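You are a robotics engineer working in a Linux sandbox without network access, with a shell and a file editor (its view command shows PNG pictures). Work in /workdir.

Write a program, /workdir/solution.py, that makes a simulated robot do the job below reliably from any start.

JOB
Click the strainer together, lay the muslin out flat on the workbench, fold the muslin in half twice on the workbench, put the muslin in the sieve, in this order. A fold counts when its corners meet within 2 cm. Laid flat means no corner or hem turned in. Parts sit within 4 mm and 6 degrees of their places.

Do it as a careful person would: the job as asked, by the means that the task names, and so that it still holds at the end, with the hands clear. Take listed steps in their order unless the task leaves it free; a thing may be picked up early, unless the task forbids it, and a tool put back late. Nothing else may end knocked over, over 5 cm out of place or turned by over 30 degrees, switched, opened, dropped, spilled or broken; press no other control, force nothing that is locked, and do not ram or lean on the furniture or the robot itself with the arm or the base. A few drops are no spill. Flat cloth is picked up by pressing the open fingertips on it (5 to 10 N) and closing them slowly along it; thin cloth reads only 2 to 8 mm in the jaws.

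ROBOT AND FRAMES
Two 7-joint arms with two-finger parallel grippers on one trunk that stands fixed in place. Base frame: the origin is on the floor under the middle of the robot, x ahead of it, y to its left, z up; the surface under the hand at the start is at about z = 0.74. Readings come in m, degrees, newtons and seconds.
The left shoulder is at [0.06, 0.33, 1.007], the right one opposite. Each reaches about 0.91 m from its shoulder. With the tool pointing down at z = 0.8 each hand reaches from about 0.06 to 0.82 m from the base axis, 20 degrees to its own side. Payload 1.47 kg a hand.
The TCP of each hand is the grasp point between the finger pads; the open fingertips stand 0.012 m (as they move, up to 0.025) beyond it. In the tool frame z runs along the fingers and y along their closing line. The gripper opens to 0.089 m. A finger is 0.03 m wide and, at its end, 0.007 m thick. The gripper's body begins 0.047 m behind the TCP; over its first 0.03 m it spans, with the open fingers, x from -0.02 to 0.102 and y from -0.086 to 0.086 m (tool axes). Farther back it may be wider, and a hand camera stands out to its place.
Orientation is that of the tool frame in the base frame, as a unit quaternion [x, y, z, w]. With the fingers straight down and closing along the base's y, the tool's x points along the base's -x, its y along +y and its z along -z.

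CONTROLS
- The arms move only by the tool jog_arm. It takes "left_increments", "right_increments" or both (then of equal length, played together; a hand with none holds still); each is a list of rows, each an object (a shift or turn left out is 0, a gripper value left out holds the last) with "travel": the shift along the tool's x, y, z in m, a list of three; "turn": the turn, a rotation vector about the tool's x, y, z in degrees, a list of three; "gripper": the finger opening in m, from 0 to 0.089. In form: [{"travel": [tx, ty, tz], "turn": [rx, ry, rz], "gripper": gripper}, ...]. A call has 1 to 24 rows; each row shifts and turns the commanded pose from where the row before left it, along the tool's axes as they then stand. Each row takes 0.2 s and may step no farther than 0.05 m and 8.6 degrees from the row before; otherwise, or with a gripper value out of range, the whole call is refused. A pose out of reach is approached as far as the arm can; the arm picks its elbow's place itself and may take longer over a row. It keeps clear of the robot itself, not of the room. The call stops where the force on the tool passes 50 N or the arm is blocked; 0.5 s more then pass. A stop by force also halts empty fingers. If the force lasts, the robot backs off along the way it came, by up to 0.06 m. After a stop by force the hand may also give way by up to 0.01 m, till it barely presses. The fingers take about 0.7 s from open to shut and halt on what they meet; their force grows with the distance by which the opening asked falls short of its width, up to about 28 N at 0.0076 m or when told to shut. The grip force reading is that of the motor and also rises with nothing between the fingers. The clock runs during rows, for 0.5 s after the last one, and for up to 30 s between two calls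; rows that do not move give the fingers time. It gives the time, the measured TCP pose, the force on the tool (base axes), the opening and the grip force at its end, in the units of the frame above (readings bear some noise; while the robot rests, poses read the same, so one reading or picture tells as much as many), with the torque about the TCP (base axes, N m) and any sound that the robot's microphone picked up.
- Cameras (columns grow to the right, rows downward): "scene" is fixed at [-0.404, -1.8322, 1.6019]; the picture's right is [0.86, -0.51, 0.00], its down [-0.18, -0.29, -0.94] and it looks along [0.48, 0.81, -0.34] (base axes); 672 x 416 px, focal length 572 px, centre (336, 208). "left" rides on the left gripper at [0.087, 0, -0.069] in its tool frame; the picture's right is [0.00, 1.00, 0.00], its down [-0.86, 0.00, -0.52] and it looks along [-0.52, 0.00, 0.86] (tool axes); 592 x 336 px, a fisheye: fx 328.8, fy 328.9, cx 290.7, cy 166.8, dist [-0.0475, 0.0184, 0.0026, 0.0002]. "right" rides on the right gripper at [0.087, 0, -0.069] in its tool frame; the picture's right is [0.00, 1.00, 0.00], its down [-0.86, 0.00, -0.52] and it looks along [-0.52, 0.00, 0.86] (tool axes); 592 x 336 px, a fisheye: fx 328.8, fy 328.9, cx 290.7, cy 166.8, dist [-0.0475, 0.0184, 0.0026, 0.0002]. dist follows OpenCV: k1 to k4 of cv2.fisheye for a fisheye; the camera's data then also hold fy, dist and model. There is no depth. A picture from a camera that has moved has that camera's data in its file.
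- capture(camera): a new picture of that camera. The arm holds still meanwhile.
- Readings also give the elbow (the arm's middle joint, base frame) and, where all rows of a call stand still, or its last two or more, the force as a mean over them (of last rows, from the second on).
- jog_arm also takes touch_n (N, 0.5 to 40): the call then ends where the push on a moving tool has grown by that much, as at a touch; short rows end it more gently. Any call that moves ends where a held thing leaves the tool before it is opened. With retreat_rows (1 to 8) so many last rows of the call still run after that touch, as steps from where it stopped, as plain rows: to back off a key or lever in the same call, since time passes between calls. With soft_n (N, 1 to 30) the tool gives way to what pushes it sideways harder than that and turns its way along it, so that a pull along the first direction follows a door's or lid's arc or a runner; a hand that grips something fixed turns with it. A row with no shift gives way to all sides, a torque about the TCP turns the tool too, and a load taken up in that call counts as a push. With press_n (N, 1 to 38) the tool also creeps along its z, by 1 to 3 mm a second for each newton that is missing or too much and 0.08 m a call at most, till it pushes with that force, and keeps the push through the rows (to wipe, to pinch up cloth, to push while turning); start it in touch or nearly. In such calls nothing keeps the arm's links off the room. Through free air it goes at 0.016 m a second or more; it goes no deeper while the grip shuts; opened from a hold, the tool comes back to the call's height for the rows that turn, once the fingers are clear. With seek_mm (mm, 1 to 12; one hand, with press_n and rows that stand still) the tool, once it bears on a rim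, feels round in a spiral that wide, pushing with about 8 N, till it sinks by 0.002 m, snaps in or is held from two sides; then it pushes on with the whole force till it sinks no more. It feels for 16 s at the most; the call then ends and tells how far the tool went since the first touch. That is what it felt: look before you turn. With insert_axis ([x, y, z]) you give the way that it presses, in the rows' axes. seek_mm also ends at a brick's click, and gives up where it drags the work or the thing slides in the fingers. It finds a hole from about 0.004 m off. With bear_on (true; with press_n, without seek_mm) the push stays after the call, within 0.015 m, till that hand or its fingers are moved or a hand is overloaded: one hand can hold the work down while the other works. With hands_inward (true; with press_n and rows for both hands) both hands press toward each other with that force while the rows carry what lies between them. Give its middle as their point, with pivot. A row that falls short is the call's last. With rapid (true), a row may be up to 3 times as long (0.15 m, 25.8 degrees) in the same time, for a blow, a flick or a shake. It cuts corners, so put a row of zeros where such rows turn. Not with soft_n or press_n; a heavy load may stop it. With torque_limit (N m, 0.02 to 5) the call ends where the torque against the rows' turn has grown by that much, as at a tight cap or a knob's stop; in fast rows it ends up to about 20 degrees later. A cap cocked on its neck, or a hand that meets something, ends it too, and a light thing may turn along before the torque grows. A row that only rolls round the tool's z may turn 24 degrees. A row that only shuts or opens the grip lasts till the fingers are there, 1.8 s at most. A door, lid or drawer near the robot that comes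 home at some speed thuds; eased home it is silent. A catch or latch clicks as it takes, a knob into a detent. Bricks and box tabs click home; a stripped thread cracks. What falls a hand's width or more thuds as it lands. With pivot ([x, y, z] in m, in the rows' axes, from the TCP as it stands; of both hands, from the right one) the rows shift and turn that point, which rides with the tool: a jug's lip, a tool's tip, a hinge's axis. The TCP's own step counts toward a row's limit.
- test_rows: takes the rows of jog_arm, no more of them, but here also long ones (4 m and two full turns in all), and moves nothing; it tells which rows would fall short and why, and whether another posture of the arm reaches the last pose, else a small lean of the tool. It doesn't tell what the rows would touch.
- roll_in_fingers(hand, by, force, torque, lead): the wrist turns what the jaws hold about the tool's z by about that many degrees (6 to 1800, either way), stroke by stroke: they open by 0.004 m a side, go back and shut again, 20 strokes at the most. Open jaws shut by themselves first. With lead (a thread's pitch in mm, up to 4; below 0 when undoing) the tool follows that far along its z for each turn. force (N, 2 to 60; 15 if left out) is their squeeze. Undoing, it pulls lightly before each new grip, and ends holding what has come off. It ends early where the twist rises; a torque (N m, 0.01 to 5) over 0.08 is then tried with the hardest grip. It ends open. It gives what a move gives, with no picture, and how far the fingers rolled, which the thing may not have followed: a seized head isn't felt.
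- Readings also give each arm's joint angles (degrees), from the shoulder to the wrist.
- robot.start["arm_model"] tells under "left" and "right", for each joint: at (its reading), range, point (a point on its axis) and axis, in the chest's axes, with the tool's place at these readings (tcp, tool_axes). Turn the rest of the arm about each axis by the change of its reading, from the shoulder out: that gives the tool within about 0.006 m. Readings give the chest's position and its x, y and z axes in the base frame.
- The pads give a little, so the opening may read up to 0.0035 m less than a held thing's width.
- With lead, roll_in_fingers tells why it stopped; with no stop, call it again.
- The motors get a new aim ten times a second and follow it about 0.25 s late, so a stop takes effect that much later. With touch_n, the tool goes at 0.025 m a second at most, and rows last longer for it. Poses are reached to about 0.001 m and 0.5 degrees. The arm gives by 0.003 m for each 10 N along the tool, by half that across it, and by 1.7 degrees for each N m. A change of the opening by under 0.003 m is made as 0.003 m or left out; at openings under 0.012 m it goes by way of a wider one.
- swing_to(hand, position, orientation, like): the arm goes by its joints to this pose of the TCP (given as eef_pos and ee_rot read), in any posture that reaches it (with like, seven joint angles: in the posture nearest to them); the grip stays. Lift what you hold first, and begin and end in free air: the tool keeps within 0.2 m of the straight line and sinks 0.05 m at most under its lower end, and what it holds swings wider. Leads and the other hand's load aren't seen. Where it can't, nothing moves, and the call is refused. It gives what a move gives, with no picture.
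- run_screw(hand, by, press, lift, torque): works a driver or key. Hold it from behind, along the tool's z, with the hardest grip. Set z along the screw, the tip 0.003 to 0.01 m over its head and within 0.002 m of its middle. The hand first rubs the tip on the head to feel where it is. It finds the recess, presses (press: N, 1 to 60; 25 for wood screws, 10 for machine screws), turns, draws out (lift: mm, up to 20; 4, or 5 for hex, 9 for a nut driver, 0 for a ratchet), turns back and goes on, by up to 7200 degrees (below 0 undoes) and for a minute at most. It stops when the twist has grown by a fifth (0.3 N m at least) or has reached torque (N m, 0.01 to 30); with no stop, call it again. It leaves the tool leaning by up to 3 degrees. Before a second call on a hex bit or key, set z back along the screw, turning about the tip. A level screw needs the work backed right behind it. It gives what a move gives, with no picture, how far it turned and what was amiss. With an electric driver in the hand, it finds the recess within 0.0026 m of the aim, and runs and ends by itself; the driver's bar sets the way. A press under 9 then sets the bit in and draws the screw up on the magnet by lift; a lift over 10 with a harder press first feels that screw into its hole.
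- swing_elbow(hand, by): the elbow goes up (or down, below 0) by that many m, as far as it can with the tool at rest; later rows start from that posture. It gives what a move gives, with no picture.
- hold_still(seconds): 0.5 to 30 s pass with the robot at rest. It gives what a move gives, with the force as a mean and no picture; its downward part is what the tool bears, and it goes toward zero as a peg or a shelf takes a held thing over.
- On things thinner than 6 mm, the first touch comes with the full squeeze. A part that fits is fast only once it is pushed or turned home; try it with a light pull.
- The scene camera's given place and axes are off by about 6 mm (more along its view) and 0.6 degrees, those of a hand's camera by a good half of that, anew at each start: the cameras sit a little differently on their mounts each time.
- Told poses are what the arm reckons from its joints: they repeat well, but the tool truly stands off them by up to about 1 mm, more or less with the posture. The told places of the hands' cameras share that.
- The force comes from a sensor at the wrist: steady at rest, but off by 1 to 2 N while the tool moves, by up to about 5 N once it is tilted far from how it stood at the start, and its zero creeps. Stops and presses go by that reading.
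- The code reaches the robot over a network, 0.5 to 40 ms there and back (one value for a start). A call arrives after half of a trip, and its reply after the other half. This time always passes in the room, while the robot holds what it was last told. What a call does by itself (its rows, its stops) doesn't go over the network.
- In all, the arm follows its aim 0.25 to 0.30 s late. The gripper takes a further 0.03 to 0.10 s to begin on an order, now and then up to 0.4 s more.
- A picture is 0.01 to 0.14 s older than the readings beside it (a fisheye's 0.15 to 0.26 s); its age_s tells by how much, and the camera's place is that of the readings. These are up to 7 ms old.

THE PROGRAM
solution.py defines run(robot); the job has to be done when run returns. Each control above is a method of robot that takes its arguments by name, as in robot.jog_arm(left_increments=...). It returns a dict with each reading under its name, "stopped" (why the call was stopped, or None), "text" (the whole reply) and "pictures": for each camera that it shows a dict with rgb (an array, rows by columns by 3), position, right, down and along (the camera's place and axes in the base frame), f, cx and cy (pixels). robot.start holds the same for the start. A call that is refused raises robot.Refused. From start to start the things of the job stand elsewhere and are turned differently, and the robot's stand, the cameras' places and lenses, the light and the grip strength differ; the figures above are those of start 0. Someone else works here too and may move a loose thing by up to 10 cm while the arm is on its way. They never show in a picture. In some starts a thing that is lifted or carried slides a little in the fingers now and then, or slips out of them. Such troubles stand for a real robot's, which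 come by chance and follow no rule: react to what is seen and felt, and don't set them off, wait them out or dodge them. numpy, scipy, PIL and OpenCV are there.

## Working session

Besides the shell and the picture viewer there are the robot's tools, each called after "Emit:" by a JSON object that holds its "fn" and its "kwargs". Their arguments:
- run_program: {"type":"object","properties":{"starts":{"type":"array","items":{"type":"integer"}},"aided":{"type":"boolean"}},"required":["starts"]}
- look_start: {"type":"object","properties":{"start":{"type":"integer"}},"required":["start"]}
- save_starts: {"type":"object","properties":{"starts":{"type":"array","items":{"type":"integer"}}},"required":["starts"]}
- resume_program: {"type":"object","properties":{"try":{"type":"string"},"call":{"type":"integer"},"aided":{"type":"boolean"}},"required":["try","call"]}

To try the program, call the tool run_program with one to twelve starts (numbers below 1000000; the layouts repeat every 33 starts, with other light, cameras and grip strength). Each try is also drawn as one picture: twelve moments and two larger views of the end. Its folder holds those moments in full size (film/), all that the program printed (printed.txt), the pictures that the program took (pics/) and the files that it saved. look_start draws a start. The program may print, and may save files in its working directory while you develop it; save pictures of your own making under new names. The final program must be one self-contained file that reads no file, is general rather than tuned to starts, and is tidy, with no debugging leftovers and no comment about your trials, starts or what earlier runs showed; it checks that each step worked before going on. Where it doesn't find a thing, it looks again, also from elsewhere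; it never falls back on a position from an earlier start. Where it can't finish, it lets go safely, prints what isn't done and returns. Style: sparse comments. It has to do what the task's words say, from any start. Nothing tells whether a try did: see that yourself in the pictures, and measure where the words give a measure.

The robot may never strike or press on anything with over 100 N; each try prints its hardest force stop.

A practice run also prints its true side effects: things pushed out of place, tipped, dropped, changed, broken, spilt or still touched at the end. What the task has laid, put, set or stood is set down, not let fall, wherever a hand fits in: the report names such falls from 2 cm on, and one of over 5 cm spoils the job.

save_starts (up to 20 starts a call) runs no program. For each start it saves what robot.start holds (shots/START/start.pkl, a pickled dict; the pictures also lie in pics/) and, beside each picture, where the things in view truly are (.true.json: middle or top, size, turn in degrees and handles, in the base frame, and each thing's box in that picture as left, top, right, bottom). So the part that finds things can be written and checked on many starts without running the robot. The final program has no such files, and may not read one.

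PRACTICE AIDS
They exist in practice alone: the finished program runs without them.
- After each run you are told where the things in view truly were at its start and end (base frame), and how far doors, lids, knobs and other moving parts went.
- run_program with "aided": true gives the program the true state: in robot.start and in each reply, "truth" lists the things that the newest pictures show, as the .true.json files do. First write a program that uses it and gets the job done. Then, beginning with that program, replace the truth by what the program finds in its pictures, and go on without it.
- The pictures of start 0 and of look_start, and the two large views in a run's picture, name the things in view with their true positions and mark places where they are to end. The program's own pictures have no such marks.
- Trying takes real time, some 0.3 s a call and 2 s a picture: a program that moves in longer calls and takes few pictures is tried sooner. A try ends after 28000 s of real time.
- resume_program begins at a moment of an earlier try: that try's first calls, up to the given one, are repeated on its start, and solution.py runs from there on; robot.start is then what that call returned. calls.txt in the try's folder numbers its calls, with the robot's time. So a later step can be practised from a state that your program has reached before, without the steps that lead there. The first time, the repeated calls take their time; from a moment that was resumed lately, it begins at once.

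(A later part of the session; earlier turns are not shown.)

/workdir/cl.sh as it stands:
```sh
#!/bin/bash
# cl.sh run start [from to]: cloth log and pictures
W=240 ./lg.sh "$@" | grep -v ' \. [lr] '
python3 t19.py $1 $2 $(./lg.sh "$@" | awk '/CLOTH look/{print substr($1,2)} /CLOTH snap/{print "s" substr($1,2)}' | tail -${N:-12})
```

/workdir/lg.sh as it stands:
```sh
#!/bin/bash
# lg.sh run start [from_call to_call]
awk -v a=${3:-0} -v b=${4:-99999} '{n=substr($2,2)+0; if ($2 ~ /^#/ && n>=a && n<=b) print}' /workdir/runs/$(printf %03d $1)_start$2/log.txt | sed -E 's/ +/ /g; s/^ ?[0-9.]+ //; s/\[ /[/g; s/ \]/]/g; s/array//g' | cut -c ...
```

```bash
cd /workdir && ls runs | grep '^091' && cat t19.py && ./cl.sh 91 1174 | cut -c1-260 | tail -30
```

```text
091_start1042
091_start1092
091_start1108
091_start1125
091_start1141
091_start1174
091_start1191
091_start1207
# top views of cloth looks:  t19.py run start id_of_right_picture...   (s<id> = scene picture, r<id> raw)
import sys
from vt import *
n,s=map(int,sys.argv[1:3]); r=Run.__new__(Run)
r.d=sorted(glob.glob('/workdir/runs/%03d_start%d'%(n,s)))[0]; r.cam={h:Camera() for h in HANDS}
r.files={int(os.path.basename(f).split('_')[1]):f for f in glob.glob(r.d+'/cap_*.pkl')}
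ims=[]; P=400
for a in sys.argv[3:]:
    if a[0] in 'sr':
        p,st=pickle.load(open(r.files[int(a[1:])],'rb')); im=np.array(p['rgb'])[...,::-1].astype(np.uint8)
        im=im[40:340,200:500] if a[0]=='s' else im[:,128:464]
        ims.append(label(cv2.resize(im,(P,P),interpolation=cv2.INTER_CUBIC),a)); continue
    v=r.view(int(a)); t=[t for t in v.truth if t['name']=='muslin']
    c=np.array(t[0]['centre']) if t else v.pose()[0]+v.pose()[1][:,2]*(v.pose()[0][2]-BENCH)/-v.pose()[1][2,2]
    k=0.46/P; ij=np.moveaxis(np.mgrid[:P,:P],0,-1); uv=v.project(xyz(c[:2]-(ij-P/2)*k,BENCH+0.002)).astype(np.float32)
    im=cv2.remap(v.rgb[...,::-1].astype(np.uint8),uv[...,0],uv[...,1],cv2.INTER_CUBIC)
    for i,q in enumerate(t[0]['own_corners'] if t else []):
        x,y=((c[:2]-q[:2])/k+P/2).astype(int)[::-1]; cv2.circle(im,(int(x),int(y)),2,(0,0,255),-1); cv2.putText(im,str(i),(int(x)+4,int(y)),0,0.4,(255,0,0),1)
    ims.append(label(im,a))
W=min(len(ims),4 if len(ims)!=6 and len(ims)!=5 else 3)
while len(ims)%W: ims.append(ims[0]*0)
cv2.imwrite('tmp/a.png',np.vstack([np.hstack(ims[i:i+W]) for i in range(0,len(ims),W)]))
#154 hem [0.46 -0.144 0.74] [0.642 -0.212 0.74] 70 1.76
#165 CLOTH look [0.58 -0.14] [0.35 0.239] yaw 88.3 area 0.519 [18. 74. 114. 43.] [[549, 39, 753], [685, -130, 741], [688, -360, 741], [502, -234, 741]] top 0.775 open 0.56 sides [217 230 225 277]
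#170 CLOTH look [0.579 -0.157] [0.389 0.24] yaw 88.8 area 0.559 [8. 104. 117. 45.] [[549, 39, 753], [685, -130, 741], [688, -360, 741], [502, -234, 741]] top 0.775 open 0.56 sides [217 230 225 277]
#170 STATE None
#170 corners [([548, 38], -124, 0.06), ([686, -354], 125, 0.07), ([700, -88], -146, 0.1), ([514, -264], 50, 0.29), ([582, -26], -132, 0.51)]
#170 hem [0.686 -0.354 0.74] [0.7 -0.088 0.74] 177 1.39
#170 hem [0.7 -0.088 0.74] [0.548 0.038 0.74] -130 1.73
#170 hem [0.514 -0.264 0.74] [0.686 -0.354 0.74] 62 1.83
#181 CLOTH look [0.546 -0.051] [0.427 0.246] yaw -68.7 area 0.584 [25. 104. 91. 84.] [[489, 153, 750], [637, -24, 741], [654, -246, 741], [454, -140, 741]] top 0.773 open 0.58 sides [231 223 226 295]
#181 STATE None
#181 corners [([364, 78], 11, 0.4), ([486, 152], -115, 0.08), ([650, -240], 127, 0.07), ([652, 16], -147, 0.13), ([464, -178], 42, 0.25)]
#181 hem [0.364 0.078 0.74] [0.464 -0.178 0.74] 21 0.99
#181 hem [0.65 -0.24 0.74] [0.652 0.016 0.74] 180 1.44
#181 hem [0.464 -0.178 0.74] [0.65 -0.24 0.74] 72 1.76
#185 PRINT trying again: the fingers did not come down on the muslin
#194 CLOTH look [0.544 -0.044] [0.439 0.24] yaw -70.6 area 0.586 [4. 111. 90. 77.] [[489, 152, 750], [637, -24, 741], [654, -246, 741], [454, -140, 741]] top 0.773 open 0.58 sides [230 223 226 294]
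#194 STATE None
#194 corners [([360, 118], 5, 0.43), ([486, 152], -116, 0.06), ([650, -240], 127, 0.07), ([650, 18], -143, 0.13), ([464, -178], 41, 0.26), ([410, 130], -81, 0.23)]
#194 hem [0.36 0.118 0.74] [0.464 -0.178 0.74] 19 0.94
#194 hem [0.65 -0.24 0.74] [0.65 0.018 0.74] -180 1.44
#194 hem [0.41 0.13 0.74] [0.464 -0.178 0.74] 10 1.79
#208 CLOTH before scoop [[489, 149, 744], [616, -36, 741], [502, -274, 741], [331, -122, 741]] top 0.776 open 0.68 sides [224 264 229 314]
#215 CLOTH snap [[489, 149, 744], [615, -37, 741], [493, -274, 741], [330, -122, 741]] top 0.776 open 0.68 sides [225 267 223 314]
#215 PRINT trying again: the muslin is not in the fingers
#216 !! ['stopped in row 1 (left hand): the force on the tool passed its limit at 50 N (the readings are from after the stop); the commanded pose is now the mea']
#225 CLOTH look [0.448 -0.041] [0.374 0.3] yaw 63.1 area 0.688 [12. 104. 78. 43.] [[489, 149, 744], [615, -37, 741], [493, -274, 741], [329, -122, 741]] top 0.776 open 0.68 sides [225 267 224 315]
#236 CLOTH look [0.508 -0.051] [0.363 0.267] yaw 61.7 area 0.684 [9. 58. 83. 42.] [[532, 144, 741], [652, -52, 741], [539, -274, 741], [337, -102, 741]] top 0.773 open 0.68 sides [230 249 265 314]
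#236 STATE None
#236 Traceback (most recent call last):
#236 END wall 534 cpu 16
```

View /workdir/tmp/a.png

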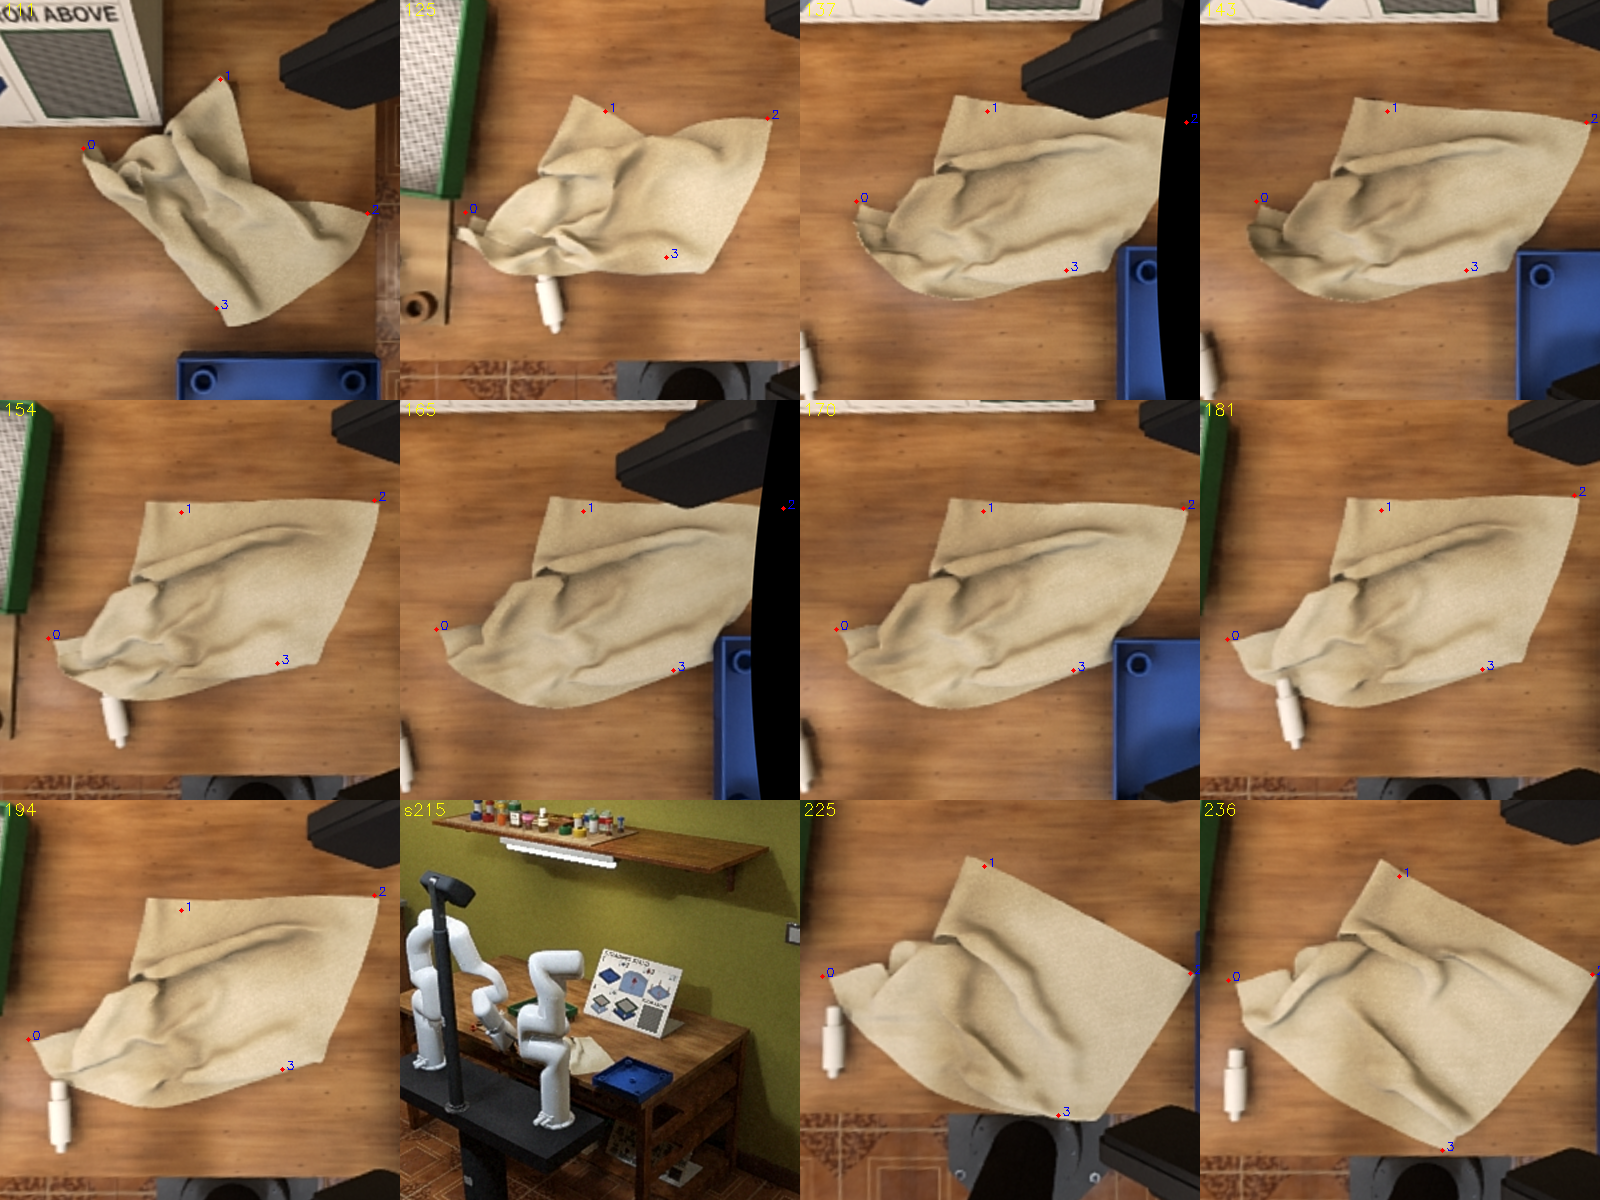

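```bash
cd /workdir && cat raw.py mos.py | head -60; for s in 1174 1108 1125 1092; do echo == $s; W=200 ./lg.sh 91 $s 0 115 | grep -E 'free|snap|draped|CLOTH look' ; done
```

```text
# raw.py run start:id ...
import sys,glob,pickle,cv2,numpy as np
n=int(sys.argv[1]); ims=[]
for a in sys.argv[2:]:
    s,i=a.split(':'); f=glob.glob('runs/%03d_start%s/cap_%03d_*.pkl'%(n,s,int(i)))[0]
    im=np.ascontiguousarray(np.array(pickle.load(open(f,'rb'))[0]['rgb'])[...,::-1].astype(np.uint8)); im=cv2.resize(im,(592,336))
    cv2.putText(im,a,(5,20),0,0.6,(0,255,255),2); ims.append(im)
W=3 if len(ims)>4 else 2
while len(ims)%W: ims.append(ims[0]*0)
cv2.imwrite('tmp/a.png',np.vstack([np.hstack(ims[i:i+W]) for i in range(0,len(ims),W)]))
# mos.py run:start:id,id ...
import sys,subprocess,cv2,numpy as np
ims=[]
for a in sys.argv[1:]:
    n,s,ids=a.split(':')
    for i in ids.split(','):
        subprocess.run(['python3','t19.py',n,s,i]); im=cv2.imread('tmp/a.png'); cv2.putText(im,s,(300,20),0,0.6,(0,255,255),2); ims.append(im)
W=min(4,len(ims))
while len(ims)%W: ims.append(ims[0]*0)
cv2.imwrite('tmp/a.png',np.vstack([np.hstack(ims[i:i+W]) for i in range(0,len(ims),W)]))
== 1174
#38 draped 3695 452
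#41 free 0.0099
#42 CLOTH snap [[803, -274, 741], [767, -387, 741], [695, -488, 763], [590, -278, 757]] top 0.802 open 0.32 sides [119 126 235 214]
#44 CLOTH snap [[803, -274, 741], [767, -387, 741], [677, -488, 764], [593, -295, 745]] top 0.826 open 0.3 sides [119 137 211 211]
#54 CLOTH snap [[803, -274, 741], [767, -387, 741], [675, -488, 764], [588, -303, 741]] top 0.827 open 0.29 sides [119 139 206 217]
#63 CLOTH snap [[804, -274, 741], [768, -389, 741], [694, -508, 741], [584, -355, 741]] top 0.802 open 0.3 sides [121 140 188 234]
#75 draped 0 0
#90 CLOTH look [0.713 -0.37] [0.262 0.18] yaw 37.6 area 0.285 [23. 32. 61. 51.] [[804, -274, 741], [768, -389, 741], [694, -508, 741], [584, -355, 741]] top 0.802 open 0.3 sides [121 140 188 234]
#106 CLOTH look [0.712 -0.24] [0.203 0.131] yaw 14.8 area 0.095 [17. 81. 9. 28.] [[773, -167, 741], [853, -325, 746], [699, -494, 742], [589, -320, 741]] top 0.784 open 0.38 sides [177 229 206 239]
#111 CLOTH look [0.722 -0.331] [0.294 0.2] yaw 42.9 area 0.368 [16. 26. 46. 5.] [[773, -167, 741], [853, -325, 746], [699, -494, 742], [589, -320, 741]] top 0.784 open 0.38 sides [177 229 206 239]
== 1108
#38 draped 3679 507
#41 free 0.0019
#42 CLOTH snap [[803, -274, 741], [767, -387, 741], [697, -486, 766], [590, -279, 756]] top 0.802 open 0.31 sides [119 124 233 214]
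#44 CLOTH snap [[803, -274, 741], [767, -387, 741], [685, -487, 767], [593, -297, 747]] top 0.823 open 0.29 sides [119 132 212 211]
#54 CLOTH snap [[803, -274, 741], [767, -387, 741], [685, -487, 767], [583, -309, 742]] top 0.823 open 0.29 sides [119 132 207 223]
#63 CLOTH snap [[805, -274, 741], [769, -389, 741], [708, -506, 741], [593, -352, 742]] top 0.802 open 0.28 sides [121 132 192 226]
#75 draped 0 0
#90 CLOTH look [0.719 -0.382] [0.259 0.182] yaw 33.4 area 0.264 [31. 34. 68. 34.] [[805, -274, 741], [769, -389, 741], [708, -506, 741], [593, -352, 742]] top 0.802 open 0.28 sides [121 132 192 226]
#103 CLOTH look [0.575 -0.001] [0.313 0.277] yaw -9.5 area 0.635 [3. 19. 29. 80.] [[734, -9, 741], [716, -118, 741], [397, -109, 741], [457, 152, 742]] top 0.787 open 0.63 sides [110 319 268 320]
#115 CLOTH look [0.553 -0.011] [0.317 0.256] yaw -87.5 area 0.613 [10. 43. 55. 17.] [[680, -152, 741], [498, -173, 741], [429, 143, 741], [678, 108, 741]] top 0.782 open 0.6 sides [183 323 251 260]
== 1125
#38 draped 3640 116
#41 free 0.001
#42 CLOTH snap [[804, -223, 741], [767, -337, 741], [710, -436, 763], [586, -187, 776]] top 0.803 open 0.35 sides [120 116 278 224]
#45 CLOTH snap [[804, -223, 741], [767, -337, 741], [710, -437, 762], [586, -188, 777]] top 0.803 open 0.35 sides [120 117 279 224]
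#55 CLOTH snap [[805, -223, 741], [767, -337, 741], [698, -438, 766], [540, -196, 741]] top 0.803 open 0.39 sides [120 125 290 266]
#64 CLOTH snap [[805, -223, 741], [768, -337, 741], [729, -453, 744], [542, -265, 741]] top 0.802 open 0.37 sides [120 122 265 266]
#76 draped 0 0
#91 CLOTH look [0.68 -0.332] [0.255 0.234] yaw 4.0 area 0.359 [67. 36. 87. 9.] [[805, -223, 741], [768, -337, 741], [729, -453, 744], [542, -264, 741]] top 0.802 open 0.37 sides [120 122 266 266]
#107 CLOTH look [0.699 -0.264] [0.263 0.174] yaw 26.6 area 0.249 [73. 7. 2. 11.] [[779, -137, 741], [856, -278, 741], [727, -451, 749], [545, -253, 741]] top 0.786 open 0.43 sides [161 216 269 261]
#112 CLOTH look [0.717 -0.304] [0.265 0.258] yaw 28.3 area 0.422 [40. 9. 82. 8.] [[779, -137, 741], [856, -278, 741], [727, -451, 749], [545, -253, 741]] top 0.786 open 0.43 sides [161 216 269 261]
== 1092
#38 draped 3587 102
#41 free 0.0033
#42 CLOTH snap [[803, -225, 741], [767, -337, 741], [709, -437, 762], [586, -193, 776]] top 0.803 open 0.34 sides [118 117 274 222]
#44 CLOTH snap [[804, -224, 741], [767, -337, 741], [702, -437, 765], [586, -193, 777]] top 0.81 open 0.33 sides [119 122 270 223]
#54 CLOTH snap [[805, -223, 741], [767, -337, 741], [700, -438, 765], [551, -230, 766]] top 0.813 open 0.33 sides [120 124 256 255]
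#63 CLOTH snap [[804, -224, 741], [769, -338, 741], [725, -458, 743], [552, -296, 748]] top 0.802 open 0.35 sides [119 128 237 262]
#75 draped 0 0
#90 CLOTH look [0.707 -0.333] [0.257 0.224] yaw 22.7 area 0.331 [49. 20. 84. 36.] [[804, -224, 741], [769, -338, 741], [725, -458, 743], [552, -296, 748]] top 0.802 open 0.35 sides [119 128 237 262]
#102 CLOTH look [0.593 -0.005] [0.318 0.314] yaw -90.0 area 0.631 [25. 148. 2. 39.] [[733, -26, 741], [756, -117, 741], [435, -163, 741], [462, 155, 747]] top 0.78 open 0.63 sides [94 324 319 326]
```

```bash
cd /workdir && ls runs/091_start1174/cap_0* | head -30 | xargs -n1 basename | tr '\n' ' '; python3 raw.py 91 1174:5 1174:8 1174:42 1174:44 1174:54 1174:63 1092:5 1092:8 1092:42 1092:44 1092:54 1092:63
```

```text
cap_005_right.pkl cap_008_right.pkl cap_011_right.pkl cap_014_right.pkl cap_017_right.pkl cap_020_left.pkl cap_023_left.pkl cap_026_left.pkl cap_029_left.pkl cap_032_left.pkl cap_035_left.pkl cap_038_left.pkl cap_042_right.pkl cap_044_right.pkl cap_047_left.pkl cap_054_right.pkl cap_062_right.pkl cap_063_right.pkl cap_066_right.pkl cap_069_right.pkl cap_072_right.pkl cap_075_right.pkl cap_079_right.pkl cap_089_left.pkl cap_090_right.pkl 
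```

View /workdir/tmp/a.png

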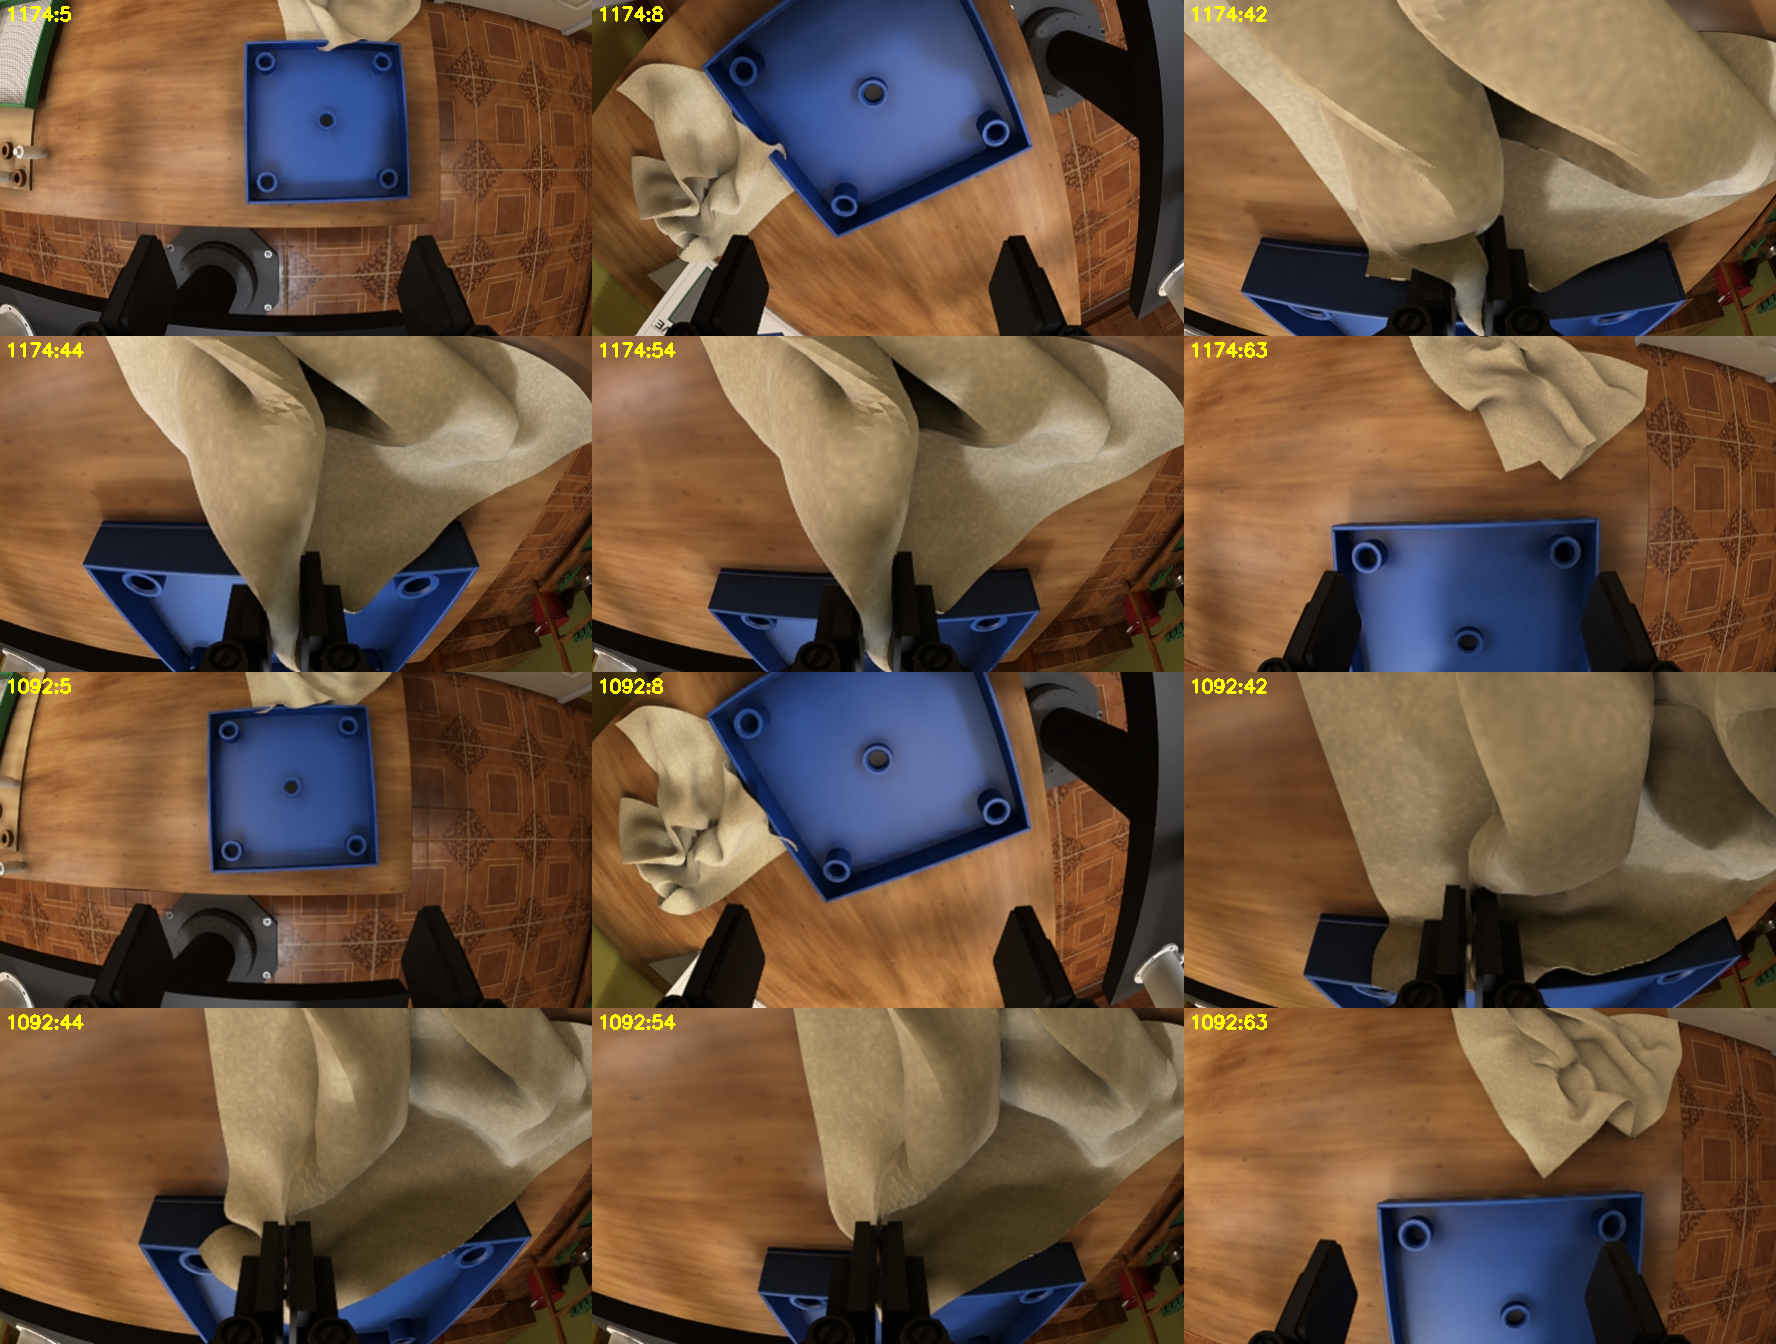

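```bash
cd /workdir && for s in 1174 1125 1108 1042 1141 1207 1092 1191; do echo == $s; W=220 ./lg.sh 91 $s 85 125 | grep -E 'corners|hem|PRINT' | head -9; done; python3 mos.py 91:1174:90 91:1125:91 91:1108:90,103 91:1042:90 91:1141:90 91:1207:90 91:1191:90
```

```text
== 1174
#90 corners [([794, -260], -126, 0.15), ([694, -498], 129, 0.08), ([586, -354], -31, 0.14), ([576, -404], 5, 0.16), ([784, -414], 103, 0.13), ([812, -368], 174, 0.32)]
#90 hem [0.794 -0.26 0.74] [0.586 -0.354 0.74] -66 1.72
#90 hem [0.794 -0.26 0.74] [0.576 -0.404 0.74] -57 1.73
#90 hem [0.694 -0.498 0.74] [0.794 -0.26 0.74] 157 1.74
#96 PRINT trying again: the right hand fell short
#111 corners [([776, -174], -151, 0.17), ([856, -322], 169, 0.13), ([696, -492], 114, 0.06), ([572, -334], -21, 0.22)]
#111 hem [0.776 -0.174 0.74] [0.572 -0.334 0.74] -52 1.71
#111 hem [0.572 -0.334 0.74] [0.696 -0.492 0.74] 38 1.78
#111 hem [0.696 -0.492 0.74] [0.856 -0.322 0.74] 137 1.77
== 1125
#91 corners [([796, -214], -139, 0.21), ([726, -446], 137, 0.05), ([780, -360], 101, 0.09), ([548, -264], -24, 0.07), ([578, -360], 16, 0.47)]
#91 hem [0.548 -0.264 0.74] [0.726 -0.446 0.74] 44 1.65
#91 hem [0.796 -0.214 0.74] [0.548 -0.264 0.74] -79 1.62
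#91 hem [0.726 -0.446 0.74] [0.796 -0.214 0.74] 163 1.72
#97 PRINT trying again: the right hand fell short
#112 corners [([782, -144], -144, 0.05), ([726, -446], 136, 0.05), ([852, -284], 160, 0.12), ([548, -250], -21, 0.04), ([582, -332], 21, 0.47)]
#112 hem [0.548 -0.25 0.74] [0.726 -0.446 0.74] 42 1.48
#112 hem [0.782 -0.144 0.74] [0.548 -0.25 0.74] -66 1.39
#112 hem [0.726 -0.446 0.74] [0.852 -0.284 0.74] 142 1.88
== 1108
#90 corners [([796, -264], -134, 0.26), ([708, -498], 135, 0.03), ([596, -354], -42, 0.07), ([784, -414], 102, 0.13), ([652, -496], 61, 0.34), ([812, -366], 175, 0.36)]
#90 hem [0.796 -0.264 0.74] [0.596 -0.354 0.74] -66 1.75
#90 hem [0.708 -0.498 0.74] [0.796 -0.264 0.74] 159 1.79
#90 hem [0.652 -0.496 0.74] [0.812 -0.366 0.74] 129 2.25
#103 corners [([732, -8], 158, 0.03), ([712, -128], 143, 0.12), ([400, -110], 36, 0.06), ([460, 152], -50, 0.1)]
#103 hem [0.4 -0.11 0.74] [0.712 -0.128 0.74] 87 0.29
#103 hem [0.46 0.152 0.74] [0.4 -0.11 0.74] -13 1.37
#103 hem [0.732 -0.008 0.74] [0.46 0.152 0.74] -120 1.36
#115 corners [([678, -150], 125, 0.04), ([430, 142], -49, 0.05), ([676, 106], -142, 0.11), ([498, -172], 74, 0.14)]
== 1042
#90 corners [([796, -262], -135, 0.24), ([792, -422], 106, 0.16), ([708, -498], 133, 0.04), ([590, -350], -37, 0.07), ([652, -498], 63, 0.29), ([814, -368], 176, 0.38)]
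#90 hem [0.796 -0.262 0.74] [0.59 -0.35 0.74] -67 1.74
#90 hem [0.708 -0.498 0.74] [0.796 -0.262 0.74] 160 1.79
#90 hem [0.652 -0.498 0.74] [0.814 -0.368 0.74] 129 2.21
#103 corners [([720, -150], 144, 0.11), ([490, -182], 56, 0.05), ([466, 150], -44, 0.06), ([720, -24], 164, 0.22)]
#103 hem [0.466 0.15 0.74] [0.49 -0.182 0.74] 4 0.17
#103 hem [0.49 -0.182 0.74] [0.72 -0.15 0.74] 98 1.51
#103 hem [0.72 -0.024 0.74] [0.466 0.15 0.74] -124 1.6
#124 PRINT trying again: the muslin is not in the fingers
== 1141
#90 corners [([792, -264], -129, 0.23), ([592, -350], -41, 0.06), ([692, -498], 131, 0.07), ([792, -414], 112, 0.11), ([642, -496], 61, 0.34), ([802, -314], -158, 0.43), ([814, -366], 176, 0.38)]
#90 hem [0.792 -0.264 0.74] [0.592 -0.35 0.74] -67 1.71
#90 hem [0.692 -0.498 0.74] [0.802 -0.314 0.74] 149 2.06
#90 hem [0.802 -0.314 0.74] [0.592 -0.35 0.74] -80 2.1
#103 corners [([734, -154], 136, 0.09), ([466, 152], -46, 0.03), ([474, -184], 51, 0.04), ([728, -8], -168, 0.26)]
#103 hem [0.466 0.152 0.74] [0.474 -0.184 0.74] 1 0.12
#103 hem [0.474 -0.184 0.74] [0.734 -0.154 0.74] 97 1.38
#103 hem [0.728 -0.008 0.74] [0.466 0.152 0.74] -121 1.61
== 1207
#90 corners [([796, -264], -134, 0.21), ([794, -424], 108, 0.18), ([700, -498], 132, 0.05), ([590, -352], -38, 0.1), ([648, -498], 65, 0.33), ([814, -372], 175, 0.37)]
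#90 hem [0.796 -0.264 0.74] [0.59 -0.352 0.74] -67 1.71
#90 hem [0.648 -0.498 0.74] [0.814 -0.372 0.74] 127 2.23
#103 corners [([442, -180], 45, 0.03), ([740, -150], 141, 0.11), ([470, 152], -54, 0.08), ([724, -30], 167, 0.32)]
#103 hem [0.47 0.152 0.74] [0.442 -0.18 0.74] -5 0.16
#103 hem [0.442 -0.18 0.74] [0.74 -0.15 0.74] 96 0.27
#103 hem [0.724 -0.03 0.74] [0.47 0.152 0.74] -126 1.67
== 1092
#90 corners [([798, -218], -144, 0.2), ([554, -298], -9, 0.05), ([722, -448], 135, 0.04), ([784, -362], 106, 0.11), ([590, -386], 6, 0.34), ([808, -318], 173, 0.38)]
#90 hem [0.554 -0.298 0.74] [0.722 -0.448 0.74] 48 1.67
#90 hem [0.798 -0.218 0.74] [0.554 -0.298 0.74] -72 1.62
#90 hem [0.722 -0.448 0.74] [0.798 -0.218 0.74] 162 1.72
#102 corners [([436, -162], 41, 0.04), ([462, 152], -42, 0.07), ([750, -118], 153, 0.13), ([732, -38], -174, 0.31), ([448, 80], -16, 0.43)]
#102 hem [0.462 0.152 0.74] [0.436 -0.162 0.74] -5 0.19
#102 hem [0.436 -0.162 0.74] [0.75 -0.118 0.74] 98 0.29
#102 hem [0.732 -0.038 0.74] [0.462 0.152 0.74] -125 0.53
== 1191
#90 corners [([796, -216], -141, 0.25), ([716, -446], 133, 0.05), ([782, -362], 104, 0.12), ([568, -272], -31, 0.13), ([592, -382], 9, 0.3), ([810, -314], 174, 0.33)]
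#90 hem [0.568 -0.272 0.74] [0.716 -0.446 0.74] 40 1.78
#90 hem [0.796 -0.216 0.74] [0.568 -0.272 0.74] -76 1.76
#90 hem [0.716 -0.446 0.74] [0.796 -0.216 0.74] 161 1.79
#102 corners [([428, -176], 42, 0.03), ([750, -140], 154, 0.1), ([474, 150], -68, 0.13), ([734, -58], -174, 0.25)]
#102 hem [0.474 0.15 0.74] [0.428 -0.176 0.74] -8 0.24
#102 hem [0.428 -0.176 0.74] [0.75 -0.14 0.74] 96 0.22
#102 hem [0.734 -0.058 0.74] [0.474 0.15 0.74] -129 0.46
```

View /workdir/tmp/a.png

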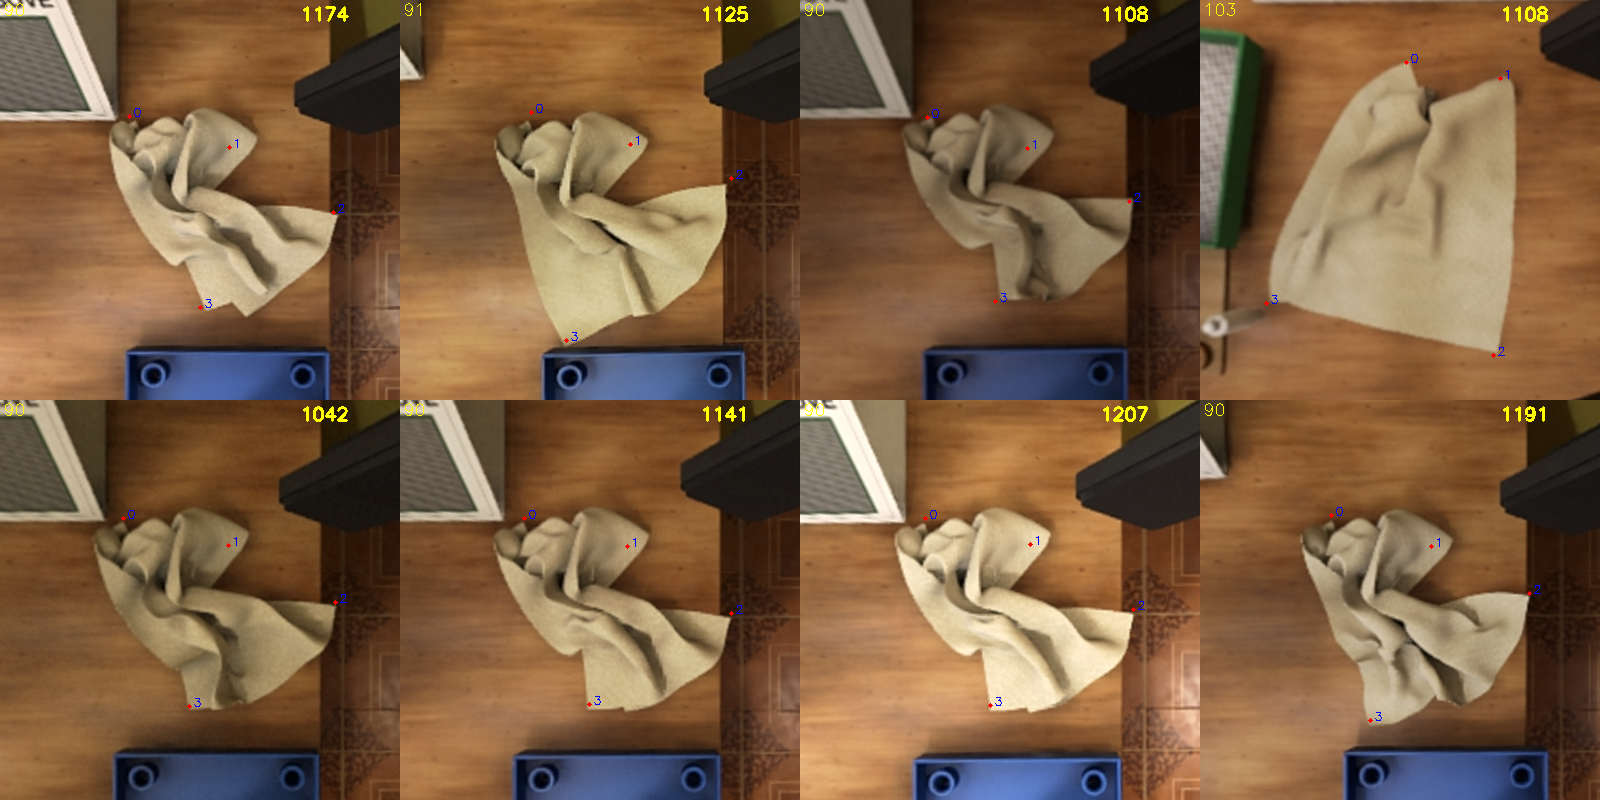

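```bash
cd /workdir && ./cl.sh 91 1108 100 | cut -c1-230 | tail -50
```

```text
#103 CLOTH look [0.575 -0.001] [0.313 0.277] yaw -9.5 area 0.635 [3. 19. 29. 80.] [[734, -9, 741], [716, -118, 741], [397, -109, 741], [457, 152, 742]] top 0.787 open 0.63 sides [110 319 268 320]
#103 STATE None
#103 corners [([732, -8], 158, 0.03), ([712, -128], 143, 0.12), ([400, -110], 36, 0.06), ([460, 152], -50, 0.1)]
#103 hem [0.4 -0.11 0.74] [0.712 -0.128 0.74] 87 0.29
#103 hem [0.46 0.152 0.74] [0.4 -0.11 0.74] -13 1.37
#103 hem [0.732 -0.008 0.74] [0.46 0.152 0.74] -120 1.36
#115 CLOTH look [0.553 -0.011] [0.317 0.256] yaw -87.5 area 0.613 [10. 43. 55. 17.] [[680, -152, 741], [498, -173, 741], [429, 143, 741], [678, 108, 741]] top 0.782 open 0.6 sides [183 323 251 260]
#115 STATE None
#115 corners [([678, -150], 125, 0.04), ([430, 142], -49, 0.05), ([676, 106], -142, 0.11), ([498, -172], 74, 0.14)]
#115 hem [0.43 0.142 0.74] [0.498 -0.172 0.74] 12 1.4
#115 hem [0.678 -0.15 0.74] [0.676 0.106 0.74] -180 1.44
#115 hem [0.676 0.106 0.74] [0.43 0.142 0.74] -98 1.45
#127 CLOTH look [0.594 -0.146] [0.327 0.278] yaw 76.4 area 0.703 [39. 64. 23. 2.] [[680, -360, 741], [488, -274, 741], [497, 46, 741], [749, -31, 743]] top 0.77 open 0.73 sides [210 320 264 336]
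#132 CLOTH look [0.591 -0.157] [0.353 0.275] yaw 77.0 area 0.734 [6. 77. 24. 2.] [[680, -360, 741], [488, -274, 741], [497, 46, 741], [749, -31, 743]] top 0.77 open 0.73 sides [210 320 264 336]
#132 STATE None
#132 corners [([680, -358], 117, 0.06), ([498, 44], -58, 0.05), ([748, -34], -142, 0.07), ([486, -264], 54, 0.17), ([580, -300], 34, 0.48)]
#132 hem [0.68 -0.358 0.74] [0.748 -0.034 0.74] 168 0.18
#132 hem [0.498 0.044 0.74] [0.486 -0.264 0.74] -2 0.41
#132 hem [0.748 -0.034 0.74] [0.498 0.044 0.74] -107 1.35
#145 CLOTH look [0.525 -0.009] [0.294 0.262] yaw 0.0 area 0.606 [16. 56. 9. 10.] [[375, -124, 741], [384, 64, 741], [664, 124, 741], [670, -132, 743]] top 0.788 open 0.59 sides [188 286 256 295]
#145 STATE None
#145 corners [([378, -124], 42, 0.04), ([662, 122], -129, 0.03), ([670, -130], 141, 0.07), ([386, 62], -27, 0.1)]
#145 hem [0.378 -0.124 0.74] [0.67 -0.13 0.74] 89 0.28
#145 hem [0.662 0.122 0.74] [0.386 0.062 0.74] -78 0.33
#145 hem [0.67 -0.13 0.74] [0.662 0.122 0.74] -178 1.37
#157 CLOTH look [0.533 0.016] [0.277 0.229] yaw -72.8 area 0.505 [31. 30. 4. 4.] [[412, 125, 741], [605, 154, 741], [683, -81, 741], [466, -147, 743]] top 0.789 open 0.5 sides [195 248 227 277]
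#157 STATE None
#157 corners [([414, 124], -32, 0.05), ([680, -80], 153, 0.05), ([468, -148], 65, 0.06), ([604, 152], -116, 0.09)]
#157 hem [0.414 0.124 0.74] [0.468 -0.148 0.74] 11 0.32
#157 hem [0.68 -0.08 0.74] [0.604 0.152 0.74] -162 1.43
#157 hem [0.468 -0.148 0.74] [0.68 -0.08 0.74] 108 1.45
#171 CLOTH before scoop [[330, 143, 741], [598, 132, 741], [562, -191, 741], [317, -134, 742]] top 0.772 open 0.71 sides [268 325 252 277]
#178 CLOTH snap [[334, 145, 741], [598, 129, 741], [552, -200, 741], [329, -133, 753]] top 0.773 open 0.71 sides [264 332 233 278]
#178 PRINT trying again: the muslin is not in the fingers
#188 CLOTH look [0.46 -0.029] [0.331 0.272] yaw 86.6 area 0.713 [34. 46. 10. 1.] [[334, 145, 741], [598, 129, 741], [551, -200, 741], [321, -135, 744]] top 0.773 open 0.71 sides [264 332 239 280]
#199 CLOTH look [0.489 -0.013] [0.329 0.282] yaw 78.7 area 0.731 [3. 33. 35. 25.] [[398, 158, 741], [624, 130, 741], [594, -201, 741], [323, -114, 744]] top 0.774 open 0.72 sides [228 332 285 282]
#205 END wall 519 cpu 12
```

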